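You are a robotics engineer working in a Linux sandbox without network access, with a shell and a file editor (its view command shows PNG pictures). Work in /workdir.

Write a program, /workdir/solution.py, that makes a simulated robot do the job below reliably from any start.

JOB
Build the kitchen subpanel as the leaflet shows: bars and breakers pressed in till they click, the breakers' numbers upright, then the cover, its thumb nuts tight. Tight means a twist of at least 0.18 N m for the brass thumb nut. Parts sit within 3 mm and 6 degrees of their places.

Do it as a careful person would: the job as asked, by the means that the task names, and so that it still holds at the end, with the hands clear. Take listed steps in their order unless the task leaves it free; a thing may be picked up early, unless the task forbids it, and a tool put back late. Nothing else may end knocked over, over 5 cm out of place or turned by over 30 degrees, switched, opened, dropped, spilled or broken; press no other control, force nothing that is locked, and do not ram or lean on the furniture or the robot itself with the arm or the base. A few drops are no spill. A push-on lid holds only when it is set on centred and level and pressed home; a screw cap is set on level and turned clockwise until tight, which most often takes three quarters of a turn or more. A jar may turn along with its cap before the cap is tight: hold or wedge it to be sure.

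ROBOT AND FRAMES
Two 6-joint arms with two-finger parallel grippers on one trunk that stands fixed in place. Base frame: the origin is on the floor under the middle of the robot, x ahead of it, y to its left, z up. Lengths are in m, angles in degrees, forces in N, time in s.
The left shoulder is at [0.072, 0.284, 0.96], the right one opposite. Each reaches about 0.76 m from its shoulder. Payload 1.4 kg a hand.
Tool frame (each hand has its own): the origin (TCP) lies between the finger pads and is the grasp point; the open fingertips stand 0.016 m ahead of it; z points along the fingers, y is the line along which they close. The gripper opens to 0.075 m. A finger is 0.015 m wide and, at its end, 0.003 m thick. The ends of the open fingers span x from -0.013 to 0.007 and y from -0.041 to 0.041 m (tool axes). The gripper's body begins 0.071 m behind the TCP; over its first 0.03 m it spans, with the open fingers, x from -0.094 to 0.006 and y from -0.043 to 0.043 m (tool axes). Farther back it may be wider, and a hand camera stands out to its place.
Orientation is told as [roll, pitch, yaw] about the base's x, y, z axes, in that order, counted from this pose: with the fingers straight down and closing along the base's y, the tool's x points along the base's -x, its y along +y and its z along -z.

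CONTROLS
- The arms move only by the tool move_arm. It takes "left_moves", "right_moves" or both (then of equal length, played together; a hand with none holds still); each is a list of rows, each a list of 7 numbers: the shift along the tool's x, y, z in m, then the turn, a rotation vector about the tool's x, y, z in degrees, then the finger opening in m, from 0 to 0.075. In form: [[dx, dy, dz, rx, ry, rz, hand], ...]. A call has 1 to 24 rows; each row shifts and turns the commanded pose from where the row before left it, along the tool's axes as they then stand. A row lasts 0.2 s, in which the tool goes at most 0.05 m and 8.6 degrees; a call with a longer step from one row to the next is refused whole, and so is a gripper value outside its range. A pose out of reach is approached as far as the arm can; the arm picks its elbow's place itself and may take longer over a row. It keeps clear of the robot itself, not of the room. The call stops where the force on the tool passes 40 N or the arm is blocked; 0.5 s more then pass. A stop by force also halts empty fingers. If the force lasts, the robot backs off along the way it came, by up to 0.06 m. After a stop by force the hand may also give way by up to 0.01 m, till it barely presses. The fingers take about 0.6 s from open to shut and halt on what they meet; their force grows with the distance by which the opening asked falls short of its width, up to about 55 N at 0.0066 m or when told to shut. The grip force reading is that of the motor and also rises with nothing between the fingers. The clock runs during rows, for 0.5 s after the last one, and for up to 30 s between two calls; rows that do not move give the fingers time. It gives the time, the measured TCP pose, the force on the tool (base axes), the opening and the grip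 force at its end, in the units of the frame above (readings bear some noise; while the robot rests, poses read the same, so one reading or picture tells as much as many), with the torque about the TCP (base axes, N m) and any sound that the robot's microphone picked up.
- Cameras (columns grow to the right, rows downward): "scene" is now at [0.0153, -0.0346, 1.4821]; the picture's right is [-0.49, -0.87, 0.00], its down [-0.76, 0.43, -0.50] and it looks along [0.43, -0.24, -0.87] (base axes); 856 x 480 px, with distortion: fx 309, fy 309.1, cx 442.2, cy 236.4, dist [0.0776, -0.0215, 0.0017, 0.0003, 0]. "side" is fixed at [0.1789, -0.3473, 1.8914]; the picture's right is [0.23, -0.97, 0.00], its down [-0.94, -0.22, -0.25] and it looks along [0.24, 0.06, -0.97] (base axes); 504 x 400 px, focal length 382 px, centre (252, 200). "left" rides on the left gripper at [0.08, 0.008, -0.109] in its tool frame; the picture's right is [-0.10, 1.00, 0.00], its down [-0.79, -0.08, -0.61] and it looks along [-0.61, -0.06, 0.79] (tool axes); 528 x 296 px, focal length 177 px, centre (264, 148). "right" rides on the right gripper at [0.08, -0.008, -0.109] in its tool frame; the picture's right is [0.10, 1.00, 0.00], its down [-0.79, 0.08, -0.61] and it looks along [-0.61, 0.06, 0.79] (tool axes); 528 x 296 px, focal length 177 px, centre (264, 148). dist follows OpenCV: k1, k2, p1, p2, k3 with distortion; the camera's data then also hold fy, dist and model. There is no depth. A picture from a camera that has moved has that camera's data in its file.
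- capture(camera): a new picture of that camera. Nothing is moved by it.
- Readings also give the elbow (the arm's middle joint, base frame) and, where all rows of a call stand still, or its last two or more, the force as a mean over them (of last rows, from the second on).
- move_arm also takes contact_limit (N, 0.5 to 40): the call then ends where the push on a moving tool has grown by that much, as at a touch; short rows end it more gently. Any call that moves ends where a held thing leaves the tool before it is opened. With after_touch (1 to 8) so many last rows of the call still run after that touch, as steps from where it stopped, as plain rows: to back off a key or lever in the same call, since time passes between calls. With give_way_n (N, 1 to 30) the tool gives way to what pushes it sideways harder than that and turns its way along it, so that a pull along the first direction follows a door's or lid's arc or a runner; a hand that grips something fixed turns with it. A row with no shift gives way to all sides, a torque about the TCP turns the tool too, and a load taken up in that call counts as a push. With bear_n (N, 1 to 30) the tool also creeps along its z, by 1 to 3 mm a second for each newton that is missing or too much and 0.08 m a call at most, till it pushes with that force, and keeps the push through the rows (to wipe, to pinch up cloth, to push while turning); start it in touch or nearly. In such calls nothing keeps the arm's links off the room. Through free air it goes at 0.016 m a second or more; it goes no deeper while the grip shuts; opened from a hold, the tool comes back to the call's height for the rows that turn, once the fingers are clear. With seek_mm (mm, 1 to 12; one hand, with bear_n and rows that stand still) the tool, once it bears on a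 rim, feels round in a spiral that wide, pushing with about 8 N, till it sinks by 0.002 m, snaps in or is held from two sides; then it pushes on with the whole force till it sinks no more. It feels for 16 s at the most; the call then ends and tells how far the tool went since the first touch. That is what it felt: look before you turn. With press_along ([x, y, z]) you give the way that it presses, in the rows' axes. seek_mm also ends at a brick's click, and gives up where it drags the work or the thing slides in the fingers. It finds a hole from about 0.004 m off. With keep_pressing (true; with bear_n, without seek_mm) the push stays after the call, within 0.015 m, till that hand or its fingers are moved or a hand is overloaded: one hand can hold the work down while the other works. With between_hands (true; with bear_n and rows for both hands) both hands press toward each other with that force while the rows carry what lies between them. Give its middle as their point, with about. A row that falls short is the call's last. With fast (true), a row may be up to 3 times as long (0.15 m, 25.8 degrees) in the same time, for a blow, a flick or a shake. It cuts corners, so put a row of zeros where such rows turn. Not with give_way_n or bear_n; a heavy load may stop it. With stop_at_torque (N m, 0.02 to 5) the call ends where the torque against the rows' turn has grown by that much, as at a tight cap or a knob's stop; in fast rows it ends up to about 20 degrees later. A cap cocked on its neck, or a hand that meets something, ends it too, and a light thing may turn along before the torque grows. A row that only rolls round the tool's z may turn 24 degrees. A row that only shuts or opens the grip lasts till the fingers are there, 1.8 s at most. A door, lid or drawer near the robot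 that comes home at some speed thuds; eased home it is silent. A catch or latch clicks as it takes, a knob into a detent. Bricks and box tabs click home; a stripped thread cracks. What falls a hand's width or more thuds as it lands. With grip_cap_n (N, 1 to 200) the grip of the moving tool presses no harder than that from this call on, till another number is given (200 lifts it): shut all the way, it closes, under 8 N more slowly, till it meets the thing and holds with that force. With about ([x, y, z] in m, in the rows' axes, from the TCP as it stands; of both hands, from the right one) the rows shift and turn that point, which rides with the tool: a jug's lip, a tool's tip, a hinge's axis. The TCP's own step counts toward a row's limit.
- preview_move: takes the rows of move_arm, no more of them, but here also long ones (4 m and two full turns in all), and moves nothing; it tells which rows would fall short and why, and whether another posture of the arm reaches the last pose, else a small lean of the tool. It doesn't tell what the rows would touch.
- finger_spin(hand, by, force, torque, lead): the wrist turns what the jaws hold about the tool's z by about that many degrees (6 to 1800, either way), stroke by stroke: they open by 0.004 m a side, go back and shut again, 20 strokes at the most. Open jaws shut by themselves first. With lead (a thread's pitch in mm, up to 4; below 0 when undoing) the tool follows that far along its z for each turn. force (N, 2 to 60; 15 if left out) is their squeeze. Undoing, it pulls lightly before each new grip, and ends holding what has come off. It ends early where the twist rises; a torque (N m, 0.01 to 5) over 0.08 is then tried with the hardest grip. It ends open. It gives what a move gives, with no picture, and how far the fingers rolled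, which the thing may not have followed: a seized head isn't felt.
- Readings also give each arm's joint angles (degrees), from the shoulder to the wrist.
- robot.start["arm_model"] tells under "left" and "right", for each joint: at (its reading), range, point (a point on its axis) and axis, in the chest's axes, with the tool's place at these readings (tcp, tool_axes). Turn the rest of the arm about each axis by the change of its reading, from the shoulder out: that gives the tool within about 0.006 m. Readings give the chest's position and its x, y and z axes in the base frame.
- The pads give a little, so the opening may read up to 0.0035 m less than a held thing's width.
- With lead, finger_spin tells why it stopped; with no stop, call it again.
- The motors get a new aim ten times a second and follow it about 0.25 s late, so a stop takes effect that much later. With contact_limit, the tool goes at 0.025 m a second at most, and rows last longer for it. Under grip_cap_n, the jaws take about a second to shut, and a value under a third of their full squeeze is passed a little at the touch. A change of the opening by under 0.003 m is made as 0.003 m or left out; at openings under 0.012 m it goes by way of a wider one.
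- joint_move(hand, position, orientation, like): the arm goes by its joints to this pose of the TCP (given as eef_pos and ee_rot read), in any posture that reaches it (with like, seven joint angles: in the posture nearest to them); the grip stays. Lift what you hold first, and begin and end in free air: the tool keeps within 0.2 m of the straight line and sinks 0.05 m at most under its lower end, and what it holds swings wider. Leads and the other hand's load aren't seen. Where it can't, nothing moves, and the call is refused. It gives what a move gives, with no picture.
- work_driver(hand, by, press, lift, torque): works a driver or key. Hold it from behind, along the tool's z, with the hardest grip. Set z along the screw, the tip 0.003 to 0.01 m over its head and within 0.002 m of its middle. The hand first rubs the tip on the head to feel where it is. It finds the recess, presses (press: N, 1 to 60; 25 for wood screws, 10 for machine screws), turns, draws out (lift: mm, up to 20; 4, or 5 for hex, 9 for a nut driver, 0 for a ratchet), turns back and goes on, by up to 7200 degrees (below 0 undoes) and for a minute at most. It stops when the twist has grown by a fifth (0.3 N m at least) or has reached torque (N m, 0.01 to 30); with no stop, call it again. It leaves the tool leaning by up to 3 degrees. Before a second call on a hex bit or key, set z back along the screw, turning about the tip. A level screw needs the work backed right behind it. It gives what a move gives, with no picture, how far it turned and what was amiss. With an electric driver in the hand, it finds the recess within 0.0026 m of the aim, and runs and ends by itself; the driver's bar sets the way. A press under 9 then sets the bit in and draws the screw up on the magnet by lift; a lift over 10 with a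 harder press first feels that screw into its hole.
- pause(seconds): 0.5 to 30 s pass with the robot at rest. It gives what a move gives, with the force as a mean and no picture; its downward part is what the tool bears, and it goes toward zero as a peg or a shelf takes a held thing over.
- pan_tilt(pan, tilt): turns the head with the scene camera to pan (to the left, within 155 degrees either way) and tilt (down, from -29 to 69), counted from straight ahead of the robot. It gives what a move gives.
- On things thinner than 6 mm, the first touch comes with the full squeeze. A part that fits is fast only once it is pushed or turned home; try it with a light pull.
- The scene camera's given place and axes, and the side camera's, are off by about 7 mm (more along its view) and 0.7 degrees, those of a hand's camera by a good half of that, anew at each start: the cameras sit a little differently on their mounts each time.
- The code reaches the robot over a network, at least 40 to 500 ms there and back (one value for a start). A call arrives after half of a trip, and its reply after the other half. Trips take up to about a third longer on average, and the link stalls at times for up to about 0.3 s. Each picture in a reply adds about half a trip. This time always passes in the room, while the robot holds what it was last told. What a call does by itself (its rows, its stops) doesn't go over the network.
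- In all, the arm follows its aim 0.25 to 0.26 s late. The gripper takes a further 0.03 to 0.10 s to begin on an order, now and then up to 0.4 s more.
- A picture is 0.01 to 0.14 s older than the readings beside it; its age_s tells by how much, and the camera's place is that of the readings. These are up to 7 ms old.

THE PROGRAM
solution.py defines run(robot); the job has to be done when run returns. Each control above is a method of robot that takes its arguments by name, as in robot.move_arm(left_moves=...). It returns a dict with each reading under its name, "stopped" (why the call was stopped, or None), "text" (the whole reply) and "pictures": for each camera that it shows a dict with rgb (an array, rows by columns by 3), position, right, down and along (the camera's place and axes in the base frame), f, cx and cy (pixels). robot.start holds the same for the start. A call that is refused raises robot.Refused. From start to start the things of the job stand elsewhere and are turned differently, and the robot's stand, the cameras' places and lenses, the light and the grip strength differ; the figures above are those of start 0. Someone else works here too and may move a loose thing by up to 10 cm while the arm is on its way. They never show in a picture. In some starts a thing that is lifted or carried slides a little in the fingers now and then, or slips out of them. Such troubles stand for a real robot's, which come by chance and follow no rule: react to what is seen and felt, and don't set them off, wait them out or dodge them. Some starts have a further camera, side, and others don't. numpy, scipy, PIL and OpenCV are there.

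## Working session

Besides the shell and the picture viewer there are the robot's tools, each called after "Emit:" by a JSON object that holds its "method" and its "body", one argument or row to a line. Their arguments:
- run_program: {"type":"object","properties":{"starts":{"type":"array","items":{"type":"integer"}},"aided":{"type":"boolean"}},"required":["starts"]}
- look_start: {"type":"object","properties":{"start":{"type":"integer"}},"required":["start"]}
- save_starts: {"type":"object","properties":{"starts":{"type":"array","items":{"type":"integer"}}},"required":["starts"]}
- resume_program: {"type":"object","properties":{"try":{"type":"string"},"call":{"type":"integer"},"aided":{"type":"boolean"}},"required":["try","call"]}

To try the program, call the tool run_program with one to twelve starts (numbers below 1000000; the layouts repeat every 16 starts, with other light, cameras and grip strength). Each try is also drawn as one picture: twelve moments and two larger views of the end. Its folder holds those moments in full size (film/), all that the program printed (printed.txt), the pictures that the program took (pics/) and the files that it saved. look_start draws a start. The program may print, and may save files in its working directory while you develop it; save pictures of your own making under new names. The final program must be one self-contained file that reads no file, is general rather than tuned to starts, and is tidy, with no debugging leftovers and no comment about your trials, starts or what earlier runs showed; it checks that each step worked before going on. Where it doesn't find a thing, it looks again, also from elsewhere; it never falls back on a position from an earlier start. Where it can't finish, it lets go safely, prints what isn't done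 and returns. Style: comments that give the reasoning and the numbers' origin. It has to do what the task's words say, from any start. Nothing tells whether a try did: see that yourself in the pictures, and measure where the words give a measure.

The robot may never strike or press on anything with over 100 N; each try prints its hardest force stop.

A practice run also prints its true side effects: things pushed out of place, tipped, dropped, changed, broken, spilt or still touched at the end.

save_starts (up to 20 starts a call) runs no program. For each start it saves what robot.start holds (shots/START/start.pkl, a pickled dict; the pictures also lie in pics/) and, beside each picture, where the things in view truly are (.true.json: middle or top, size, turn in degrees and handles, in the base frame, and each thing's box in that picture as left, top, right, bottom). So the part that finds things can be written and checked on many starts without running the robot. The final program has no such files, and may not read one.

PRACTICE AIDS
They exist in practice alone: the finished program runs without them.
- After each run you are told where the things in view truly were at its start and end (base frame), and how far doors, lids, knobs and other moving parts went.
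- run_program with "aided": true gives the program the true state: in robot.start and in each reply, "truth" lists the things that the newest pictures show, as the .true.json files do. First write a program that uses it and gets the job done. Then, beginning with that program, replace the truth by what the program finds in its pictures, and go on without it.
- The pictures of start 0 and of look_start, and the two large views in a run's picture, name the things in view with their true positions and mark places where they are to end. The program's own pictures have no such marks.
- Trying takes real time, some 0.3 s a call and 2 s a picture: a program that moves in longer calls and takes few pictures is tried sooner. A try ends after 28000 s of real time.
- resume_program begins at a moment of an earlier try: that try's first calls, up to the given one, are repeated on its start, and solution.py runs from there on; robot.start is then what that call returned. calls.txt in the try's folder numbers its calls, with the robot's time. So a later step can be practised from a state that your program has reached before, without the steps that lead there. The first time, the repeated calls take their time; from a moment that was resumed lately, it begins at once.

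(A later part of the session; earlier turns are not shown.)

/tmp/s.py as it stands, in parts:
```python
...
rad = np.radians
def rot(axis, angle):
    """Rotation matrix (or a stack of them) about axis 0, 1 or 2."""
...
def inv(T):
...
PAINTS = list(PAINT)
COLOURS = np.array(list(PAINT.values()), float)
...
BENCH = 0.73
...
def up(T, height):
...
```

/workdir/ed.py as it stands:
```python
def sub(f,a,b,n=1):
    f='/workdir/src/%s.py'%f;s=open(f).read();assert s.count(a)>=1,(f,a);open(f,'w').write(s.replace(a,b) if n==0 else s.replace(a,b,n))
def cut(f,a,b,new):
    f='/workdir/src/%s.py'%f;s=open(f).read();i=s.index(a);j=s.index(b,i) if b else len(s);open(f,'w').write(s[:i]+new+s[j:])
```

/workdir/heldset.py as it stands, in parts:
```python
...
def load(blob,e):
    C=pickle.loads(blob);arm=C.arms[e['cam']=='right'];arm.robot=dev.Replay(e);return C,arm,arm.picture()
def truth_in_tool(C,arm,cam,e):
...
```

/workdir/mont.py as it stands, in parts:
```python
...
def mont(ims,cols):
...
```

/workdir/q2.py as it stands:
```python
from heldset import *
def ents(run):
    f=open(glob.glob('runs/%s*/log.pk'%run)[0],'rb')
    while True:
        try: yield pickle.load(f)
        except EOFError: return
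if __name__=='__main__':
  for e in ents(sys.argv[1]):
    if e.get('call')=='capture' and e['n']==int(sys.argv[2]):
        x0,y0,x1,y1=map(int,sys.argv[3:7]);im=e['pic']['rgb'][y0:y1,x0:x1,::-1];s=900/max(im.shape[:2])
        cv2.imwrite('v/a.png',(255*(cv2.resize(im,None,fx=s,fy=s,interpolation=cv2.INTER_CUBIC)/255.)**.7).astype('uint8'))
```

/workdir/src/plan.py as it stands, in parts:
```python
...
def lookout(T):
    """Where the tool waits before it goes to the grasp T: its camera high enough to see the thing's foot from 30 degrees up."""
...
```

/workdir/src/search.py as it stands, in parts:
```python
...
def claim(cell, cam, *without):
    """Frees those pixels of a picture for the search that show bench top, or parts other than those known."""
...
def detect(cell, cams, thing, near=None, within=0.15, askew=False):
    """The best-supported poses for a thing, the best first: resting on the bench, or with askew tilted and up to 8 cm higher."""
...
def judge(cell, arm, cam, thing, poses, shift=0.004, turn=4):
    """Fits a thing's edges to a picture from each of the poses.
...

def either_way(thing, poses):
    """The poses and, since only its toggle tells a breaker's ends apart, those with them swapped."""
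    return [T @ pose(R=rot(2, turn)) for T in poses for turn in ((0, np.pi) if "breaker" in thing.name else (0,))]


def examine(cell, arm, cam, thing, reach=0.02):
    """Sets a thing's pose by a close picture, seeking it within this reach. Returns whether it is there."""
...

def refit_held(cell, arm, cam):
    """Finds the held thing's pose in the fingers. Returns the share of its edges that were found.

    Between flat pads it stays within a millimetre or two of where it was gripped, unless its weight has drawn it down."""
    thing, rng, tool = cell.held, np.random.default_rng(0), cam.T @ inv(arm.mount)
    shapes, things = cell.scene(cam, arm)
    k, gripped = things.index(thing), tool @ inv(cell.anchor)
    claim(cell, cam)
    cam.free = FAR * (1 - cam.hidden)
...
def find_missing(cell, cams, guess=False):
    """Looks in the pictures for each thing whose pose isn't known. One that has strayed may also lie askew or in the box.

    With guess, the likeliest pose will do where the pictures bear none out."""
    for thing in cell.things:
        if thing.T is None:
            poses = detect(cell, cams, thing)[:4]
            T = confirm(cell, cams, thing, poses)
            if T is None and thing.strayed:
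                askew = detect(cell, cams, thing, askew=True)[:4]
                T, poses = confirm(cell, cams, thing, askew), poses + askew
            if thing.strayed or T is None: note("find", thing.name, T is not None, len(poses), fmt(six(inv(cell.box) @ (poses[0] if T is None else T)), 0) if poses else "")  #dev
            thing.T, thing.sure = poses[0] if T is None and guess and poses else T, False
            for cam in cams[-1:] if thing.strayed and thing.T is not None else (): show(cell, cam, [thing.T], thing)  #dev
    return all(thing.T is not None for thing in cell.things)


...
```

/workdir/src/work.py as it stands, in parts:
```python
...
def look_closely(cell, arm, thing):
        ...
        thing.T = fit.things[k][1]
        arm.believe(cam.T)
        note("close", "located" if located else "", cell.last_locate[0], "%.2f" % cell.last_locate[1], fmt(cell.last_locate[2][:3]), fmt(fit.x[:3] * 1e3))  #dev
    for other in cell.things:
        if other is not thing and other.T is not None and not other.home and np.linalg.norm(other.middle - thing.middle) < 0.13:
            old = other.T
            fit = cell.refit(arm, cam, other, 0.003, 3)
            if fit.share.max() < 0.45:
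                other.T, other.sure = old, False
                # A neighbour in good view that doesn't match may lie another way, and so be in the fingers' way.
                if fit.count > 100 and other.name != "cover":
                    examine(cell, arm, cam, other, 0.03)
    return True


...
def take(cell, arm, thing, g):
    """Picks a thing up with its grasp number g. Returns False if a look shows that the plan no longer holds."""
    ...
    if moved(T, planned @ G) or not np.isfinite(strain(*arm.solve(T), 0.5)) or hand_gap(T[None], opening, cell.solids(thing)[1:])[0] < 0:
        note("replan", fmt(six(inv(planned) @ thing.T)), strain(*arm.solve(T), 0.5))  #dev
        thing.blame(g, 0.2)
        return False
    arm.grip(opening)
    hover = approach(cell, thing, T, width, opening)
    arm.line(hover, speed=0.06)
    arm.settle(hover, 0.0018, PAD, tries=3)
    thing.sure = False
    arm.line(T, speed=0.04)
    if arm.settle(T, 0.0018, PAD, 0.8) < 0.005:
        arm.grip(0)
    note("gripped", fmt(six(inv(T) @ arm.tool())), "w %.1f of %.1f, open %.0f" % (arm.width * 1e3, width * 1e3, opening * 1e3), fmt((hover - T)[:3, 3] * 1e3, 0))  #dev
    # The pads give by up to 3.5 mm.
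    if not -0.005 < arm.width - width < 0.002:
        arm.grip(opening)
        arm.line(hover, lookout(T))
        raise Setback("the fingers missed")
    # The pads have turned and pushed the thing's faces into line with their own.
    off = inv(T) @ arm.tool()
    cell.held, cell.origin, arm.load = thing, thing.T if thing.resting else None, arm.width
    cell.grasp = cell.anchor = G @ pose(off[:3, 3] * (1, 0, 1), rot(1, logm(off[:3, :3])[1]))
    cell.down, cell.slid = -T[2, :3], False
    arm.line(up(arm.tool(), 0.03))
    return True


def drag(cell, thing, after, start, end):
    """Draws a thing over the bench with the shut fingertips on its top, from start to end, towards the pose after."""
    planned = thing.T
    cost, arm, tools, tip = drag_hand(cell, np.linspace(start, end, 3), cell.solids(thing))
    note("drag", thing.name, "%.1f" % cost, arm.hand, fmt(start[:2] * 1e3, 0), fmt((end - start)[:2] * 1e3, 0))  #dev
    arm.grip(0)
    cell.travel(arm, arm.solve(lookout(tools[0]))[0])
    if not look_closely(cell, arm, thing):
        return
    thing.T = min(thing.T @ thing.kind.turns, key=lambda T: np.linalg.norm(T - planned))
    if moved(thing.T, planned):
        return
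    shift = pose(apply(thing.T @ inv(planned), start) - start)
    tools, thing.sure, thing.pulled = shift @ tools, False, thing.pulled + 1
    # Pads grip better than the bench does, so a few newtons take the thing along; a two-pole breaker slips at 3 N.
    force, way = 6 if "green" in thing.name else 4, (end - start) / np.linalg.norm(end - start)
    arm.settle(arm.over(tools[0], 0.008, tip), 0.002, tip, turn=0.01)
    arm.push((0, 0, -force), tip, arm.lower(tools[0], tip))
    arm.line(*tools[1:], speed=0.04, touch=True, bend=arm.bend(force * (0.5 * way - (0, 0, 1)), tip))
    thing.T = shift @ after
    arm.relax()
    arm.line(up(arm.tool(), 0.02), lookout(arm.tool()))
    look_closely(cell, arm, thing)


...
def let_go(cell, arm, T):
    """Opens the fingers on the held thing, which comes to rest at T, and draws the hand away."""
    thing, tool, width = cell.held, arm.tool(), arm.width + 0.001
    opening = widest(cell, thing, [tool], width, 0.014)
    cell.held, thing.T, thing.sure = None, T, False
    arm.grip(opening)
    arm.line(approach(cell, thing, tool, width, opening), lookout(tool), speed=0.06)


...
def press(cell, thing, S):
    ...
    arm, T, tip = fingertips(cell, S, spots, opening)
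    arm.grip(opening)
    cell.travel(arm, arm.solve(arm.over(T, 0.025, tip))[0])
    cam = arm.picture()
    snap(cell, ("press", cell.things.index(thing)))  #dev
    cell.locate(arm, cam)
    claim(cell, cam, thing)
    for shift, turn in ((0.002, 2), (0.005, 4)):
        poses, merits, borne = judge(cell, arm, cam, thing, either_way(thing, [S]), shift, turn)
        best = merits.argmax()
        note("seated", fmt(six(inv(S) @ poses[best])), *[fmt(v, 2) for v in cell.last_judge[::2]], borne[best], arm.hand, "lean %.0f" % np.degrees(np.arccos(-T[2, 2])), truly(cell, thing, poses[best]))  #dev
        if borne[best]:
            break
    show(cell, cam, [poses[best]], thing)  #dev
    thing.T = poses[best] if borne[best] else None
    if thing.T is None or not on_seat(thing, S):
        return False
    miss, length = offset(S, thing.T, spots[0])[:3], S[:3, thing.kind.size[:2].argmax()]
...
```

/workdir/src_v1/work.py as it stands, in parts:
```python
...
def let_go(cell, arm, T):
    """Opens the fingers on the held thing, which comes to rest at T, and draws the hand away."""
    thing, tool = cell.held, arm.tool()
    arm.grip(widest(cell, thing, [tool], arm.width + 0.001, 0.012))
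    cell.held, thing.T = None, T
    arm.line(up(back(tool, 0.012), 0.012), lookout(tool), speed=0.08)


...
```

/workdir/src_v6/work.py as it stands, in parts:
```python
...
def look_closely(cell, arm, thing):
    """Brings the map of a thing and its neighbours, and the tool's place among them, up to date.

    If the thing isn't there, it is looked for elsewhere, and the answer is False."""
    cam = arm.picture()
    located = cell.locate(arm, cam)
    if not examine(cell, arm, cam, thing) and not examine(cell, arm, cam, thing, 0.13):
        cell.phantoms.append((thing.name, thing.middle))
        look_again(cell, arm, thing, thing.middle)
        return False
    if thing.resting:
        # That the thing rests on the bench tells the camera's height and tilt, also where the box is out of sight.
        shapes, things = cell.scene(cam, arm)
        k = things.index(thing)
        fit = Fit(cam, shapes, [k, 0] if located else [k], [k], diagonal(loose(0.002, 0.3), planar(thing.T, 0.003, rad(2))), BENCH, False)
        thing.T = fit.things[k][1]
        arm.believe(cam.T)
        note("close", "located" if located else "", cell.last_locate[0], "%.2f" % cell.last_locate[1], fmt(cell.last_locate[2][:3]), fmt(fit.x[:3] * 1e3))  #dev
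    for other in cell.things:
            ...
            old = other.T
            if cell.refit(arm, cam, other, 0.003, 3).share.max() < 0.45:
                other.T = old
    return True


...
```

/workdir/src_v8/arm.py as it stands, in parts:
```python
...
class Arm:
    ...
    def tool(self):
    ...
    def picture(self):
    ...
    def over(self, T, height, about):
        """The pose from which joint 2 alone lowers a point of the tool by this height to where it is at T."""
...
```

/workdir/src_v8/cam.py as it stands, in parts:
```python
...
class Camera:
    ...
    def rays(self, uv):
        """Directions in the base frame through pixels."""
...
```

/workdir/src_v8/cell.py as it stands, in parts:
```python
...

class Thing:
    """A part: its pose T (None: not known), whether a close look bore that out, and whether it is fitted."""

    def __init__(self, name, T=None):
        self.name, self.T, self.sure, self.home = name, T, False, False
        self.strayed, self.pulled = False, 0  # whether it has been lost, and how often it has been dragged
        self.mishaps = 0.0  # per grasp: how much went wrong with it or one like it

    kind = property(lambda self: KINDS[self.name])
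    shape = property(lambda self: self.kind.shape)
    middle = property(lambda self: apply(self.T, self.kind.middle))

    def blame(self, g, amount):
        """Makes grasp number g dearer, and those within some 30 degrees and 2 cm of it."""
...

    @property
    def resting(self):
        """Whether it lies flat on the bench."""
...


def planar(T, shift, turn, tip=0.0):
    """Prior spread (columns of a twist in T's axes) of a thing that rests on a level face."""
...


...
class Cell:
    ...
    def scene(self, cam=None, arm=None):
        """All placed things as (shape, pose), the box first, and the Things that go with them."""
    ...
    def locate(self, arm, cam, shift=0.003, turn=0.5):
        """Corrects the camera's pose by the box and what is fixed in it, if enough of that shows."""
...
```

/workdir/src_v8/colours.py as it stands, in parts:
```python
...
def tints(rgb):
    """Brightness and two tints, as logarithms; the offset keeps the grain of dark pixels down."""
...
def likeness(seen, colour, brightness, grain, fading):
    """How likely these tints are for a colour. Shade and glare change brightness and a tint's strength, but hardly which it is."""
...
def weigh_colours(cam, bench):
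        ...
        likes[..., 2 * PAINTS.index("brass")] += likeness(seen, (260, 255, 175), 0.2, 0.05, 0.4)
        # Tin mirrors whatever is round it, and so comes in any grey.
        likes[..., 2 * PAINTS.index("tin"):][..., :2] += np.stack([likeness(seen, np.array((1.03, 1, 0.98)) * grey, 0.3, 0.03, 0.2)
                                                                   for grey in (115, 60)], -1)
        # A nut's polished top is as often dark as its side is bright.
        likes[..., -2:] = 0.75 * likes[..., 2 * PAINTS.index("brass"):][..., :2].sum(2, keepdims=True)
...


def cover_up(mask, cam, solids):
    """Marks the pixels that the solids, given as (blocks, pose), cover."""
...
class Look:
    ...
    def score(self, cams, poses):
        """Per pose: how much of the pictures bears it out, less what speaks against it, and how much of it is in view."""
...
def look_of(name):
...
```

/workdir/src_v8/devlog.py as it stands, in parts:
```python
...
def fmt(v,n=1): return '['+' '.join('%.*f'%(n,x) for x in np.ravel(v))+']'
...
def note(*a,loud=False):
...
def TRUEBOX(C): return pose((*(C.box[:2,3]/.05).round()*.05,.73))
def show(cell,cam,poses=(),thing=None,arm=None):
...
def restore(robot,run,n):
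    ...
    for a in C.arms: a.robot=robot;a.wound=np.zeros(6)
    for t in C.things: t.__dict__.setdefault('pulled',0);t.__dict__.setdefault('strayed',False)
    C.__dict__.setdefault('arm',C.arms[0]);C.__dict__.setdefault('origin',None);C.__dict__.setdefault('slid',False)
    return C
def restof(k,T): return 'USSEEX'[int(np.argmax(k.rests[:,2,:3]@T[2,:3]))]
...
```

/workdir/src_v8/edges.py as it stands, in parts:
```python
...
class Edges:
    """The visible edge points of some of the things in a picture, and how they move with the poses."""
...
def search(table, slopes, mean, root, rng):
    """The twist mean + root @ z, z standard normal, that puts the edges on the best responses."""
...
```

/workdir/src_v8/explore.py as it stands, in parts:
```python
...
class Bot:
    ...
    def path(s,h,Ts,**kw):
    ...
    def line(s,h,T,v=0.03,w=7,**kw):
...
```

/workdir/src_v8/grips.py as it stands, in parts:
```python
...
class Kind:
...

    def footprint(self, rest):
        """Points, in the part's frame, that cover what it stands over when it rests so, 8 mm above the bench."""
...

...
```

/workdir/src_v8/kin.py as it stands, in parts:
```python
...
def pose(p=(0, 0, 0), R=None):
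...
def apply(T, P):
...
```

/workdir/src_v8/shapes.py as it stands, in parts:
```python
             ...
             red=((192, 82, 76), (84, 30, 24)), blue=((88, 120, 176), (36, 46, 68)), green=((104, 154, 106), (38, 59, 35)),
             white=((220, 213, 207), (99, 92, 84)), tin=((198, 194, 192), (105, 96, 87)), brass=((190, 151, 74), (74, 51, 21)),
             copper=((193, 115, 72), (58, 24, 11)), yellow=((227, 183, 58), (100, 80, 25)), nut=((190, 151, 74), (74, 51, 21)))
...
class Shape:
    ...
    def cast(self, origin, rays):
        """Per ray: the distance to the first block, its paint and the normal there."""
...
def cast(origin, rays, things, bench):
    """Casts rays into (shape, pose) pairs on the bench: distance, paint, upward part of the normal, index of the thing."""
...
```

```bash
cd /workdir; cat > mkclose.py <<'E'
# close looks of a batch as (cell blob, capture entry, name of the thing examined)
from q2 import *
import re
out=[]
for run in sorted(glob.glob('runs/%s*'%sys.argv[1])):
    want={}
    for l in open(run+'/notes.txt'):
        m=re.match(r'(\d+) t\d+ examine (\w+ \w+|\w+) \[',l)
        if m: want.setdefault(int(m[1]),m[2])
    cells=sorted(int(os.path.basename(f)[:-5]) for f in glob.glob(run+'/c/*.cell'))
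    for e in ents(os.path.basename(run)):
        if e.get('call')=='capture' and e['n'] in want:
            n0=max(c for c in cells if c<e['n']);C=pickle.load(open('%s/c/%d.cell'%(run,n0),'rb'))
            for a in C.arms: a.take(e['last']);a.fix=np.eye(4)
            out.append((run[5:],pickle.dumps(C),e,want[e['n']]))
for k in range(0,len(out),60): pickle.dump(out[k:k+60],open('data/close%s_%d.pk'%(sys.argv[1],k//60),'wb'))
print(len(out))
E
python mkclose.py 040; ls -la data/close*; cat > tin.py <<'E'
from heldset import *
import devlog,search
search.note=lambda *a,**k:None
rows=[];ims=[]
for f in sorted(glob.glob('data/close040_*.pk')):
  for run,blob,e,name in pickle.load(open(f,'rb')):
    if 'neutral' not in name: continue
    C,arm,cam=load(blob,e);C.locate(arm,cam)
    ts=[t for t in C.things if t.name==name and t.T is not None and not t.home]
    if not ts: continue
    t=min(ts,key=lambda t:np.linalg.norm(t.middle-arm.tool()[:3,3]));t.sure=False
    examine(C,arm,cam,t,.04)
    g,a,s=C.last_judge;k=(g*a/(a.max()+1)+s).argmax()
    c=[apply(C.box@inv(TRUEBOX(C)),x['centre']) for x in e['truth'] if 'neutral' in x['name']]
    d=min(np.linalg.norm(x-t.middle) for x in c) if c else 1
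    if d>.012 or not t.resting: print('skip',run,e['n'],'%.0f'%(d*1e3));continue
    v,u=np.nonzero(cover_up(np.zeros_like(cam.hidden),cam,[([(t.shape.low,t.shape.high)],t.T)])*(1-cam.hidden))
    dist,paint,upw,which=cast(cam.T[:3,3],cam.rays(np.c_[u,v]),C.scene(cam,arm)[0],BENCH)
    me=which==C.scene(cam,arm)[1].index(t);pic=tints(cv2.GaussianBlur(cam.image,(0,0),.6))-tints(C.bench_colours[cam.name])+tints(COLOURS[0,0])
    tin=me&(paint==PAINTS.index('tin'));o=cam.odds[v,u,2*paint+(upw<.5)].astype(float);b=np.maximum(cam.odds[v,u,0],cam.odds[v,u,1]).astype(float)
    top,side=tin&(upw>=.5),tin&(upw<.5)
    rows.append((run,e['n'],pic[v[top],u[top]],pic[v[side],u[side]]))
    m=lambda x:fmt(np.median(x,0),2) if len(x) else '-'
    print(run[4:],e['n'],restof(t.kind,t.T),'g%.2f s%.2f'%(g[k],s[k]),'top',top.sum(),m(rows[-1][2]),'%.1f/%.1f'%(o[top].mean(),b[top].mean()),'side',side.sum(),m(rows[-1][3]),'%.1f/%.1f'%(o[side].mean(),b[side].mean()),'rest',(me&~tin).sum(),'%.1f/%.1f'%(o[me&~tin].mean(),b[me&~tin].mean()))
pickle.dump(rows,open('data/tin.pk','wb'));print(tints(COLOURS[0]),tints(COLOURS[PAINTS.index('tin')]))
E
python tin.py 2>&1 | grep -v Warn
```

```text
127
-rw-r--r-- 1 agent agent 29217866 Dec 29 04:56 data/close040_0.pk
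-rw-r--r-- 1 agent agent 29319549 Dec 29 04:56 data/close040_1.pk
-rw-r--r-- 1 agent agent  3496856 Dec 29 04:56 data/close040_2.pk
  print(run[4:],e['n'],restof(t.kind,t.T),'g%.2f s%.2f'%(g[k],s[k]),'top',top.sum(),m(rows[-1][2]),'%.1f/%.1f'%(o[top].mean(),b[top].mean()),'side',side.sum(),m(rows[-1][3]),'%.1f/%.1f'%(o[side].mean(),b[side].mean()),'rest',(me&~tin).sum(),'%.1f/%.1f'%(o[me&~tin].mean(),b[me&~tin].mean()))
  ret = ret.dtype.type(ret / rcount)
start17 958 S g0.59 s0.80 top 586 [5.13 0.03 0.05] 0.8/-0.9 side 397 [4.13 0.14 0.19] -0.2/0.6 rest 522 0.3/-0.1
start17 978 E g0.71 s0.40 top 288 [5.43 0.02 0.03] 0.9/-1.0 side 323 [4.14 0.12 0.15] 0.1/0.5 rest 139 0.2/-0.5
start17 1055 S g0.35 s0.82 top 507 [4.65 -0.01 -0.00] 0.7/-0.9 side 0 - nan/nan rest 1507 0.4/-0.1
start17 1073 S g1.56 s0.85 top 1110 [5.44 0.01 0.02] 0.9/-1.0 side 0 - nan/nan rest 643 0.4/-0.7
start17 1092 E g0.67 s0.48 top 264 [5.50 0.02 0.02] 0.9/-1.0 side 265 [4.26 0.15 0.21] -0.2/0.4 rest 121 0.3/-0.4
start18 89 U g1.20 s0.88 top 615 [5.28 0.03 0.03] 0.9/-1.0 side 214 [4.40 0.13 0.17] -0.0/-0.0 rest 73 -0.3/0.6
start18 142 U g1.89 s0.98 top 910 [5.48 0.02 0.01] 0.9/-1.0 side 3 [5.35 0.01 0.01] -0.7/-1.0 rest 0 nan/nan
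start18 163 U g1.41 s0.84 top 806 [5.11 0.01 0.03] 0.9/-1.0 side 175 [4.58 0.10 0.16] 0.1/-0.1 rest 60 -0.9/0.5
start20 425 U g0.80 s0.83 top 444 [5.34 0.02 0.02] 0.9/-1.0 side 273 [4.59 0.14 0.17] -0.2/-0.0 rest 100 -0.4/0.5
start20 471 S g0.31 s0.83 top 453 [4.73 0.03 0.02] 0.8/-0.9 side 279 [4.13 0.16 0.21] -0.5/0.5 rest 369 0.2/0.0
start20 493 E g1.14 s0.63 top 230 [5.51 -0.03 -0.01] 0.9/-1.0 side 218 [4.52 0.11 0.12] 0.4/0.0 rest 103 0.4/-0.8
start23 45 S g0.20 s0.58 top 637 [4.74 0.04 0.05] 0.7/-0.7 side 800 [3.93 0.13 0.18] -0.1/0.5 rest 331 -0.1/0.1
start23 54 S g0.30 s0.57 top 449 [4.85 0.04 0.04] 0.7/-0.8 side 716 [3.93 0.13 0.16] 0.0/0.4 rest 239 -0.1/-0.1
start23 58 S g0.88 s0.79 top 898 [5.17 0.03 0.02] 0.6/-0.7 side 127 [4.54 0.12 0.13] 0.7/0.3 rest 859 0.2/-0.4
start23 67 S g1.09 s0.88 top 210 [5.06 0.04 0.04] 0.9/-0.9 side 1 [4.63 0.10 0.13] 0.9/0.2 rest 238 0.3/-0.2
start23 70 S g1.16 s0.84 top 571 [5.48 0.02 0.03] 0.9/-1.0 side 73 [4.37 0.15 0.17] -0.1/0.3 rest 562 0.1/-0.5
start23 80 S g0.89 s0.45 top 977 [5.30 0.02 0.02] 0.9/-1.0 side 368 [4.56 0.04 0.03] 0.3/-0.6 rest 531 -0.7/-0.0
start23 153 S g0.60 s0.65 top 442 [5.21 0.03 0.03] 0.9/-1.0 side 165 [4.47 0.16 0.21] -0.5/0.3 rest 228 -0.6/-0.0
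start23 157 S g-0.19 s0.69 top 432 [4.87 0.01 -0.00] 0.8/-0.9 side 890 [3.84 0.15 0.20] -0.2/0.5 rest 206 0.3/-0.8
start23 177 U g1.62 s0.90 top 783 [5.02 0.02 0.01] 0.9/-1.0 side 96 [4.63 0.11 0.12] 0.5/-0.2 rest 27 -1.0/0.4
start23 261 S g0.97 s0.80 top 522 [5.21 0.02 0.04] 0.9/-1.0 side 186 [4.61 0.13 0.19] -0.1/0.2 rest 387 0.1/-0.3
start23 276 S g1.09 s0.75 top 519 [5.23 0.02 0.02] 0.9/-1.0 side 194 [4.58 0.13 0.17] 0.1/0.1 rest 345 0.2/-0.4
start23 279 S g0.63 s0.69 top 950 [4.83 0.03 0.03] 0.8/-0.8 side 868 [4.18 0.12 0.15] 0.2/0.3 rest 506 -0.1/-0.1
start23 288 S g0.59 s0.64 top 913 [4.84 0.03 0.05] 0.8/-0.8 side 749 [4.05 0.14 0.17] 0.0/0.3 rest 509 0.0/-0.0
start23 291 S g1.02 s0.78 top 1052 [5.13 0.02 0.02] 0.9/-0.9 side 519 [4.61 0.14 0.17] 0.1/0.3 rest 799 0.3/-0.4
start23 311 E g0.10 s0.30 top 74 [5.04 0.08 0.08] 0.3/-0.4 side 1161 [4.38 0.13 0.17] 0.1/0.4 rest 47 -0.6/-0.4
skip 040_start23 354 137
skip 040_start23 381 96
skip 040_start23 408 196
skip 040_start23 451 16
skip 040_start23 454 14
skip 040_start23 481 134
skip 040_start23 492 134
skip 040_start23 502 13
start23 523 U g1.31 s0.87 top 795 [5.26 0.02 0.02] 0.9/-1.0 side 242 [4.33 0.12 0.16] 0.1/0.0 rest 78 -0.1/0.5
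start28 395 U g1.40 s0.91 top 781 [5.44 0.01 0.03] 0.9/-1.0 side 167 [4.47 0.12 0.16] -0.1/-0.1 rest 52 -0.4/0.7
start28 431 S g0.66 s0.74 top 627 [5.15 0.02 0.04] 0.8/-0.9 side 1103 [4.32 0.11 0.14] 0.5/0.4 rest 290 0.1/-0.4
start28 448 U g0.92 s0.86 top 576 [5.33 0.00 0.02] 0.9/-1.0 side 305 [4.34 0.14 0.19] -0.3/0.0 rest 106 0.1/0.4
start29 142 U g-0.25 s0.87 top 432 [5.15 0.00 -0.00] 0.9/-1.0 side 1191 [4.23 0.14 0.21] -0.4/0.3 rest 644 -0.1/0.6
start29 159 U g1.35 s0.87 top 753 [5.09 0.03 0.02] 0.9/-1.0 side 168 [4.56 0.14 0.17] -0.2/-0.1 rest 48 -0.9/0.7
start29 201 S g0.89 s0.80 top 629 [4.96 0.01 0.02] 0.9/-1.0 side 225 [4.24 0.16 0.22] -0.5/0.4 rest 455 0.2/-0.3
skip 040_start29 219 44
skip 040_start29 222 34
skip 040_start29 225 47
start29 234 E g-0.08 s0.63 top 89 [5.13 0.08 0.09] 0.7/-0.6 side 1065 [4.14 0.12 0.13] 0.3/0.4 rest 37 -0.6/0.2
start29 255 U g0.82 s0.73 top 644 [5.17 0.01 0.02] 0.9/-1.0 side 347 [4.38 0.15 0.21] -0.4/0.0 rest 117 -0.4/0.7
start30 615 S g1.29 s0.78 top 931 [5.16 0.02 0.01] 0.9/-1.0 side 175 [4.46 0.15 0.17] -0.1/0.2 rest 587 0.3/-0.5
skip 040_start30 618 51
start30 621 U g0.11 s0.52 top 288 [4.62 0.00 0.01] 0.7/-0.9 side 924 [3.94 0.14 0.19] -0.2/0.5 rest 465 0.3/0.2
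start30 640 U g1.15 s0.74 top 625 [5.26 0.02 0.02] 0.9/-1.0 side 210 [4.44 0.14 0.18] -0.4/-0.1 rest 69 -0.6/0.7
start30 675 S g1.53 s0.62 top 882 [4.94 -0.01 0.02] 0.9/-0.9 side 2 [4.76 -0.00 0.03] 0.5/-0.9 rest 507 0.4/-0.7
start30 698 E g0.93 s0.64 top 220 [5.47 0.03 0.03] 0.9/-1.0 side 202 [4.32 0.14 0.16] 0.2/0.3 rest 102 0.6/-0.6
start31 477 U g1.22 s0.80 top 876 [5.09 0.04 0.04] 0.8/-0.8 side 167 [4.65 0.14 0.18] -0.2/-0.1 rest 50 -1.0/0.6
start31 480 U g-0.20 s0.70 top 362 [4.58 -0.00 0.00] 0.4/-0.8 side 1149 [4.11 0.14 0.20] -0.3/0.3 rest 612 0.0/0.6
start31 496 U g1.80 s0.88 top 820 [5.34 0.03 0.01] 0.9/-1.0 side 35 [5.17 0.03 0.01] -0.1/-0.5 rest 11 -0.8/0.5
start31 516 U g1.42 s0.83 top 755 [4.87 0.03 0.01] 0.9/-0.9 side 162 [4.49 0.12 0.12] 0.6/-0.0 rest 51 -0.6/0.6
start31 555 U g-0.06 s0.55 top 383 [4.21 0.01 0.03] 0.2/-0.6 side 1309 [4.29 0.13 0.20] -0.2/0.3 rest 722 -0.1/0.6
start31 564 U g1.25 s0.62 top 566 [4.91 0.01 0.02] 0.7/-0.9 side 139 [4.43 0.07 0.08] 0.4/-0.2 rest 51 -0.3/0.3
start31 571 S g1.07 s0.75 top 817 [4.89 0.03 0.02] 0.8/-0.9 side 96 [4.10 0.12 0.14] 0.3/0.4 rest 521 -0.3/-0.5
start31 575 S g-0.04 s0.74 top 546 [4.98 0.01 0.01] 0.8/-0.9 side 1107 [4.17 0.15 0.20] -0.1/0.5 rest 255 0.4/-0.8
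start31 594 U g1.06 s0.79 top 648 [5.09 0.03 0.03] 0.9/-0.9 side 255 [4.07 0.15 0.20] -0.2/0.2 rest 92 0.0/0.5
[[4.7083 0.1705 0.2276]
 [4.1405 0.1719 0.2271]] [[5.3016 0.0198 0.0101]
 [4.6224 0.0846 0.0924]]
```

```bash
cd /workdir; python - <<'E'
from ed import *
sub('shapes','tin=((198, 194, 192), (105, 96, 87))','tin=((198, 194, 192), (84, 73, 61))')
sub('colours','''        # Tin mirrors whatever is round it, and so comes in any grey.
        likes[..., 2 * PAINTS.index("tin"):][..., :2] += np.stack([likeness(seen, np.array((1.03, 1, 0.98)) * grey, 0.3, 0.03, 0.2)
                                                                   for grey in (115, 60)], -1)
''','''        # Tin mirrors what is round it: its top comes in any grey, its sides in a paler tint of the bench.
        tin = 2 * PAINTS.index("tin")
        likes[..., tin:tin + 2] += likeness(seen, (118, 115, 113), 0.4, 0.03, 0.2)[..., None]
        likes[..., tin + 1] += likeness(seen, COLOURS[tin // 2, 1], 0.28, 0.012, 0.12)
''')
E
python tin.py 2>&1 | grep -v Warn | grep "^start\|^skip" | awk '{printf "%s:%s %s %s %s | ", $1,$2,$3,$4,$5} END {print ""}' | sed 's/start//g'; cat tdet.py
```

```text
17:958 S g0.86 s0.79 | 17:978 E g1.04 s0.41 | 17:1055 S g0.36 s0.83 | 17:1073 S g1.56 s0.85 | 17:1092 E g1.03 s0.52 | 18:89 U g1.42 s0.89 | 18:142 U g1.90 s0.98 | 18:163 U g1.54 s0.84 | 20:425 U g1.10 s0.84 | 20:471 S g0.60 s0.84 | 20:493 E g1.32 s0.65 | 23:45 S g0.55 s0.61 | 23:54 S g0.66 s0.61 | 23:58 S g0.88 s0.78 | 23:67 S g1.07 s0.88 | 23:70 U g1.28 s0.42 | skip:040_23 80 54  | 23:153 S g0.76 s0.66 | 23:157 S g0.31 s0.73 | 23:177 U g1.65 s0.90 | skip:040_23 261 14  | 23:276 S g1.23 s0.76 | 23:279 S g0.86 s0.69 | 23:288 S g0.80 s0.66 | 23:291 S g1.19 s0.78 | 23:311 E g0.58 s0.46 | skip:040_23 354 137  | skip:040_23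 381 96  | skip:040_23 408 196  | skip:040_23 451 26  | 23:454 E g0.56 s0.57 | skip:040_23 481 134  | skip:040_23 492 134  | skip:040_23 502 13  | 23:523 U g1.49 s0.88 | 28:395 U g1.55 s0.92 | 28:431 S g0.95 s0.77 | 28:448 U g1.23 s0.86 | 29:142 U g0.32 s0.87 | 29:159 U g1.49 s0.89 | 29:201 S g1.08 s0.82 | 29:219 E g0.55 s0.57 | 29:222 E g0.57 s0.65 | skip:040_29 225 47  | 29:234 E g0.46 s0.62 | 29:255 U g1.11 s0.74 | 30:615 S g1.38 s0.79 | skip:040_30 618 51  | 30:621 U g0.64 s0.52 | 30:640 U g1.38 s0.75 | 30:675 S g1.57 s0.62 | 30:698 E g1.23 s0.68 | 31:477 U g1.30 s0.81 | 31:480 U g0.32 s0.69 | 31:496 U g1.83 s0.92 | 31:516 U g1.46 s0.82 | 31:555 U g0.45 s0.55 | 31:564 U g1.36 s0.62 | 31:571 S g1.10 s0.75 | 31:575 S g0.47 s0.79 | 31:594 U g1.27 s0.78 | 
import sys,time,os;os.environ['OPENBLAS_NUM_THREADS']='1';sys.path[:0]=['/workdir/src']
import dev,pickle
from work import *
import search
cv2.setNumThreads(1)
def loadcell(s):
    C=pickle.load(open(f'data/{s}.cell','rb'));C.bench_colours={};C.phantoms=[]
    for c in C.cams:
        c.image=c.rgb.astype(np.float32);c.name='scene' if c.w>600 else 'hand';c.bench=c.odds=None;c.free=c.explained=np.zeros_like(c.hidden)
    C.things=[Thing(name) for name in TELLTALE for part,_ in LEAFLET if part==name]
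    return C
if __name__=='__main__':
  for s in map(int,sys.argv[1:]):
    C=loadcell(s);t0=time.time();notes=[];search.note=lambda *a,**k:notes.append(' '.join(map(str,a[1:])))
    find_missing(C,C.cams,True)
    tr=[u for u in C.truth];rows=[]
    for t in C.things:
        if t.T is None: rows.append((t,None,None));continue
        m=t.middle;c=[u for u in tr if t.name in u['name']]
        u=min(c,key=lambda u:np.hypot(*(m-u['centre'])[:2]));rows.append((t,u,m-u['centre']))
    off=np.median([r[2] for r in rows if r[1]],0);off[2]=0;out=[]
    for t,u,d in rows:
        if u is None: out.append(t.name+' MISSING');continue
        d=(d-off)*1e3;ax=t.T[:3,0 if 'breaker' in t.name else 1];dy=(np.degrees(np.arctan2(ax[1],ax[0]))-u['yaw']+45)%90-45
        bad=np.hypot(*d[:2])>8 or abs(d[2])>2.5 or (abs(dy)>8 and 'nut' not in t.name)
        if bad: out.append('%s %s d%s y%.0f'%(t.name,restof(t.kind,t.T),fmt(d,0),dy))
    print(s,'%.0fs'%(time.time()-t0),out,notes,flush=True)
    del C.cams;pickle.dump(C,open(f'data/{s}.det','wb'))
```

```bash
cd /workdir; grep -n "sure" src/{cell,search,plan,work}.py | cut -c1-170; python - <<'E'
from ed import *
cut('cell','class Thing','    kind = property','''class Thing:
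    """A part: its pose T (None: not known), and whether it is fitted."""

    def __init__(self, name, T=None):
        self.name, self.T, self.home = name, T, False
        self.lead = 0.0  # by how much the pictures so far favour this way to lie over the next best
        self.strayed, self.pulled = False, 0  # whether it has been lost, and how often it has been dragged
        self.mishaps = 0.0  # per grasp: how much went wrong with it or one like it

''')
cut('cell','''    @property
    def resting''','def planar','''
''')
sub('cell','''    middle = property(lambda self: apply(self.T, self.kind.middle))
''','''    middle = property(lambda self: apply(self.T, self.kind.middle))
    resting = property(lambda self: self.kind.resting(self.T))
''')
sub('grips','''    def footprint(''','''    def resting(self, T):
        """Whether it lies flat on the bench at this pose."""
        return np.abs((T - up(self.rests[self.rest(T)], BENCH))[2] / (1, 1, 1, 0.04)).max() < 0.03

    def alike(self, poses, T):
        """Which of the poses face the same way as T, to 50 degrees."""
        return np.einsum("nij,kij->nk", poses[:, :3, :3], (T @ self.turns)[:, :3, :3]).max(1) > 1 + 2 * np.cos(rad(50))

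    def footprint(''')
cut('search','def either_way','def refit_held','''def lookalikes(thing, poses, cam):
    """The poses and those that colours hardly tell from them: a breaker with its ends swapped, a lying bar rolled over."""
    kind, eye, found = thing.kind, cam.T[:3, 3], list(poses)
    for T in poses:
        if "breaker" in thing.name:
            found.append(T @ pose(R=rot(2, np.pi)))
        elif "bar" in thing.name and kind.resting(T) and kind.rest(T) < 3:
            # Each shows its upper face at the same place in the picture.
            ray = apply(T, kind.middle) * (1, 1, 2) - (0, 0, BENCH) - eye
            for rest in kind.rests[:3]:
                top = eye + ray * (BENCH + 2 * apply(rest, kind.middle)[2] - eye[2]) / ray[2]
                found.append(pose((*top[:2], BENCH), rot(2, np.arctan2(-T[0, 1], T[1, 1]))) @ rest)
    found, distinct = np.array(found), []
    middles = apply(found, kind.middle[None])[:, 0]
    for k, T in enumerate(found):
        if not (kind.alike(found[distinct], T) & (np.linalg.norm(middles[distinct] - middles[k], axis=1) < 0.004)).any():
            distinct.append(k)
    return found[distinct]


def decide(thing, poses, merits):
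    """The number of the best pose. One view may not show which way a thing lies, so what earlier ones showed counts too."""
    merits = merits + (0 if thing.T is None else thing.lead * thing.kind.alike(poses, thing.T))
    best = merits.argmax()
    thing.lead = min(merits[best] - merits[~thing.kind.alike(poses, poses[best])].max(initial=-9), 0.1 if thing.T is None else 0.25)
    return best


def examine(cell, arm, cam, thing, reach=0.02):
    """Sets a thing's pose by a close picture, seeking it within this reach. Returns whether it is there."""
    claim(cell, cam, thing)
    poses = lookalikes(thing, [thing.T] + detect(cell, [cam], thing, thing.middle, reach)[:2], cam)
    poses, merits, borne = judge(cell, arm, cam, thing, poses)
    k = decide(thing, poses, merits)
    note("examine", thing.name, *[fmt(v, 2) for v in cell.last_judge[::2]], fmt(cell.last_judge[1][k], 0), k, borne[k], fmt(six(inv(thing.T) @ poses[k]), 0), "lead %.2f" % thing.lead)  #dev
    show(cell, cam, [poses[k]], thing)  #dev
    thing.T = poses[k] if borne[k] else thing.T
    return borne[k]


def confirm(cell, cams, thing, poses):
    """The best of the poses at the first place where one of the three pictures that show most of it bears that out; or None."""
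    while poses:
        middles = apply(np.array(poses), thing.kind.middle[None])[:, 0]
        near = np.linalg.norm(middles - middles[0], axis=1) < 0.03
        shown = np.array([look_of(thing.name).score([cam], poses[0][None])[1][0] for cam in cams])
        rivals = lookalikes(thing, np.array(poses)[near], cams[shown.argmax()])
        verdicts = [judge(cell, None, cams[k], thing, rivals) for k in np.argsort(-shown)[:3] if shown[k]]
        best = decide(thing, rivals, sum((merits for _, merits, _ in verdicts), np.zeros(len(rivals))))
        for found, _, borne in verdicts:
            if borne[best]:
                return found[best]
        poses = list(np.array(poses)[~near])
    return None


''')
sub('search','''thing.T, thing.sure = poses[0] if T is None and guess and poses else T, False''','''thing.T = poses[0] if T is None and guess and poses else T''')
sub('work','''other.T, other.sure = old, False''','''other.T = old''')
sub('work','''    thing.sure = False
''','')
sub('work','''        arm.line(hover, lookout(T))
''','''        arm.line(hover, lookout(T))
        thing.lead = 0.0
''')
sub('work','''tools, thing.sure, thing.pulled = shift @ tools, False, thing.pulled + 1''','''tools, thing.pulled = shift @ tools, thing.pulled + 1''')
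sub('work','''cell.held, thing.T, thing.sure = None, T, False''','''cell.held, thing.T = None, T''')
sub('work','''either_way(thing, [S]), shift, turn)
        best = merits.argmax()''','''lookalikes(thing, [S], cam), shift, turn)
        best = merits.argmax()''')
sub('devlog',"t.__dict__.setdefault('pulled',0);","t.__dict__.setdefault('lead',0.);t.__dict__.setdefault('pulled',0);")
E
sed -i 's/t.sure=False/t.lead=0./' tin.py; sed -i 's/def load(blob,e):\n//' heldset.py; python - <<'E'
s=open('/workdir/heldset.py').read()
s=s.replace("C=pickle.loads(blob);arm","C=pickle.loads(blob);[t.__dict__.setdefault('lead',0.) for t in C.things];arm");open('/workdir/heldset.py','w').write(s)
E
(python tdet.py 0 1 2 3 4 5 6 7 > o1 2>&1 &); time python tin.py 2>&1 | grep -v Warn | grep "^start\|^skip\|Error" | awk '{printf "%s:%s %s %s %s | ", $1,$2,$3,$4,$5} END {print ""}' | sed 's/start//g'; python tdet.py 8 9 10 11 12 13 14 > o2 2>&1; cat o1 o2 | cut -c1-250
```

```text
src/cell.py:9:        self.name, self.T, self.sure, self.home = name, T, False, False
src/search.py:163:    poses = [thing.T] if thing.sure else either_way(thing, [thing.T] + detect(cell, [cam], thing, thing.middle, reach)[:3])
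src/search.py:168:    thing.T, thing.sure = poses[k] if borne[k] else thing.T, borne[k]
src/search.py:169:    return thing.sure
src/search.py:253:            thing.T, thing.sure = poses[0] if T is None and guess and poses else T, False
src/plan.py:139:    The part follows the finger like a trailer. How fast it swings round was measured on a breaker."""
src/work.py:44:                other.T, other.sure = old, False
src/work.py:75:    thing.sure = False
src/work.py:107:    tools, thing.sure, thing.pulled = shift @ tools, False, thing.pulled + 1
src/work.py:180:    cell.held, thing.T, thing.sure = None, T, False
17:958 S g0.86 s0.79 | 17:978 E g1.04 s0.41 | 17:1055 S g0.37 s0.83 | 17:1073 S g1.56 s0.85 | 17:1092 E g1.03 s0.52 | 18:89 U g1.42 s0.89 | 18:142 U g1.90 s0.98 | 18:163 U g1.54 s0.84 | 20:425 U g1.10 s0.84 | 20:471 S g0.61 s0.84 | 20:493 E g1.32 s0.65 | 23:45 S g0.55 s0.60 | 23:54 S g0.66 s0.61 | 23:58 S g0.87 s0.78 | 23:67 S g1.07 s0.88 | 23:70 S g1.21 s0.85 | skip:040_23 80 54  | 23:153 S g1.00 s0.87 | 23:157 S g0.30 s0.72 | 23:177 U g1.65 s0.90 | 23:261 S g1.11 s0.81 | 23:276 S g1.23 s0.77 | 23:279 S g0.87 s0.69 | 23:288 S g0.80 s0.66 | 23:291 S g1.19 s0.78 | 23:311 E g0.58 s0.46 | skip:040_23 354 137  | skip:040_23 381 96  | skip:040_23 408 196  | skip:040_23 451 26  | 23:454 E g0.56 s0.57 | skip:040_23 481 134  | skip:040_23 492 134  | skip:040_23 502 13  | 23:523 U g1.49 s0.88 | 28:395 U g1.55 s0.92 | 28:431 S g0.94 s0.77 | 28:448 U g1.23 s0.86 | 29:142 U g0.32 s0.87 | 29:159 U g1.49 s0.88 | 29:201 S g1.08 s0.82 | 29:219 E g0.55 s0.57 | skip:040_29 222 13  | skip:040_29 225 47  | 29:234 E g0.46 s0.62 | 29:255 U g1.11 s0.74 | 30:615 S g1.38 s0.79 | skip:040_30 618 51  | 30:621 U g0.64 s0.52 | 30:640 U g1.38 s0.75 | 30:675 S g1.57 s0.62 | 30:698 E g1.23 s0.68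 | 31:477 U g1.30 s0.81 | 31:480 U g0.32 s0.69 | 31:496 U g1.83 s0.92 | 31:516 U g1.46 s0.82 | 31:555 U g0.45 s0.55 | 31:564 U g1.36 s0.62 | skip:040_31 571 36  | 31:575 S g0.47 s0.79 | 31:594 U g1.27 s0.78 | 
0 21s ['white breaker S d[-256 343 0] y-31', 'neutral bar U d[-54 -441 0] y22', 'thumb nut U d[-73 -310 -1] y27'] ['white breaker False 1 [-75 4 12 69 -69 -69]', 'neutral bar False 4 [-180 -448 0 0 0 -64]']
1 29s ['red breaker S d[1 -1 0] y-15', 'thumb nut U d[25 -74 -1] y-21'] []
2 26s ['blue breaker S d[-2 -10 0] y-0', 'thumb nut U d[0 -51 -1] y-5'] []
3 29s ['thumb nut U d[74 -130 -1] y5'] []
4 27s ['thumb nut U d[45 -162 -1] y11'] []
5 27s ['thumb nut U d[-30 -47 -1] y40'] ['thumb nut False 4 [3 -214 0 -0 -0 -97]']
6 25s ['cover U d[-8 2 -0] y-0', 'thumb nut U d[-4 -64 -1] y30'] []
7 25s ['thumb nut U d[4 53 -1] y-35'] []
8 32s ['thumb nut U d[-0 53 -1] y-8'] []
9 24s ['thumb nut U d[84 -95 -1] y14'] []
10 21s ['thumb nut U d[35 -85 -1] y13'] []
11 28s ['thumb nut U d[-65 11 -1] y-35'] []
12 24s ['thumb nut U d[49 25 -1] y10'] []
13 25s ['thumb nut U d[-45 -135 -1] y-44'] []
14 22s ['blue breaker S d[-0 2 0] y-11', 'thumb nut U d[142 30 -1] y23'] []
real	1m0.817s
user	0m59.060s
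sys	0m0.739s
```

```bash
cd /workdir; cat > tex.py <<'E'
from heldset import *
import devlog,search
from mont import mont
ims=[]
def draw(C,cam,t,poses):
    shapes=[(BOX,C.box)]+[(x.shape,x.T) for x in C.things if x.T is not None and x is not t]
    im=cv2.resize(cam.rgb[:240,:,::-1],None,fx=2,fy=2,interpolation=cv2.INTER_CUBIC);im=(255*(im/255.)**.7).astype('uint8')
    for T,col in zip(poses,((255,0,255),(0,255,255),(255,255,0),(0,0,255))):
        e=Edges(cam,shapes+[(t.shape,T)],[len(shapes)],BENCH)
        for u in e.uv: cv2.circle(im,tuple(((u+.5)*16-4).round().astype(int)),5,col,-1,cv2.LINE_AA,3)
    return im
for f in sorted(glob.glob('data/close040_*.pk')):
  for run,blob,e,name in pickle.load(open(f,'rb')):
    if '%s:%d'%(run[-2:],e['n']) not in sys.argv: continue
    C,arm,cam=load(blob,e);C.locate(arm,cam)
    ts=[t for t in C.things if t.name==name and t.T is not None and not t.home]
    t=min(ts,key=lambda t:np.linalg.norm(t.middle-arm.tool()[:3,3]));T0=t.T
    claim(C,cam,t);P=detect(C,[cam],t,t.middle,.04)
    print(run,e['n'],[(restof(t.kind,T),fmt((T-T0)[:2,3]*1e3,0)) for T in P],look_of(name).score([cam],np.array(P))[0] if P else '')
    examine(C,arm,cam,t,.04);ims.append(draw(C,cam,t,[t.T,T0]))
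cv2.imwrite('v/a.png',mont(ims,2))
E
python tex.py 23:80 31:571 29:222 29:225 | cut -c1-300; sed 's#/workdir/src#/workdir/src_v8#; s#del C.cams;.*##' tdet.py > tdet8.py; python tdet8.py 0
```

```text
040_start23 80 [('U', '[-16 -31]'), ('U', '[-18 -31]'), ('S', '[-6 -52]'), ('S', '[6 -24]'), ('S', '[-22 -23]')] [1.7251 1.4932 1.4585 1.2882 1.0754]
examine neutral bar [0.00 0.81 0.00 0.00 0.69 0.46] [0.00 0.17 0.00 0.00 0.16 0.19] [1637] 1 False [-28 17 0 0 0 47] lead 0.14
040_start29 222 [('E', '[-6 22]'), ('E', '[13 -16]'), ('E', '[-8 18]'), ('E', '[-9 -3]'), ('E', '[-2 37]'), ('E', '[-26 29]')] [2.2169 2.1575 2.0992 1.9326 1.8974 1.8079]
examine neutral bar [0.60 0.14 0.62] [0.41 0.28 0.47] [1384] 0 True [-0 0 2 -0 2 0] lead 0.25
040_start29 225 [('E', '[-4 27]'), ('E', '[-23 21]'), ('E', '[-7 29]'), ('E', '[-6 28]'), ('E', '[5 -8]'), ('E', '[-15 15]')] [2.5255 2.5215 2.5146 2.4816 2.3179 2.1507]
examine neutral bar [0.49 0.16 -0.05] [0.20 0.17 0.19] [1368] 0 False [-1 0 -1 0 -1 0] lead 0.25
040_start31 571 [('E', '[-10 14]'), ('E', '[-15 13]'), ('S', '[-2 -0]'), ('E', '[-26 9]'), ('E', '[-5 30]'), ('U', '[-18 -2]')] [2.4628 2.441  2.321  2.2468 2.1284 1.9687]
examine neutral bar [-0.47 0.84 -0.31 -0.45] [0.29 0.34 0.27 0.33] [1619] 1 True [9 -14 35 -47 96 -96] lead 0.25
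0 21s ['white breaker S d[-256 343 0] y-31', 'neutral bar U d[-54 -441 0] y22', 'thumb nut U d[-73 -310 -1] y27'] ['white breaker False 1 [-75 4 12 69 -69 -69]', 'neutral bar False 4 [-180 -448 0 0 0 -64]']
```

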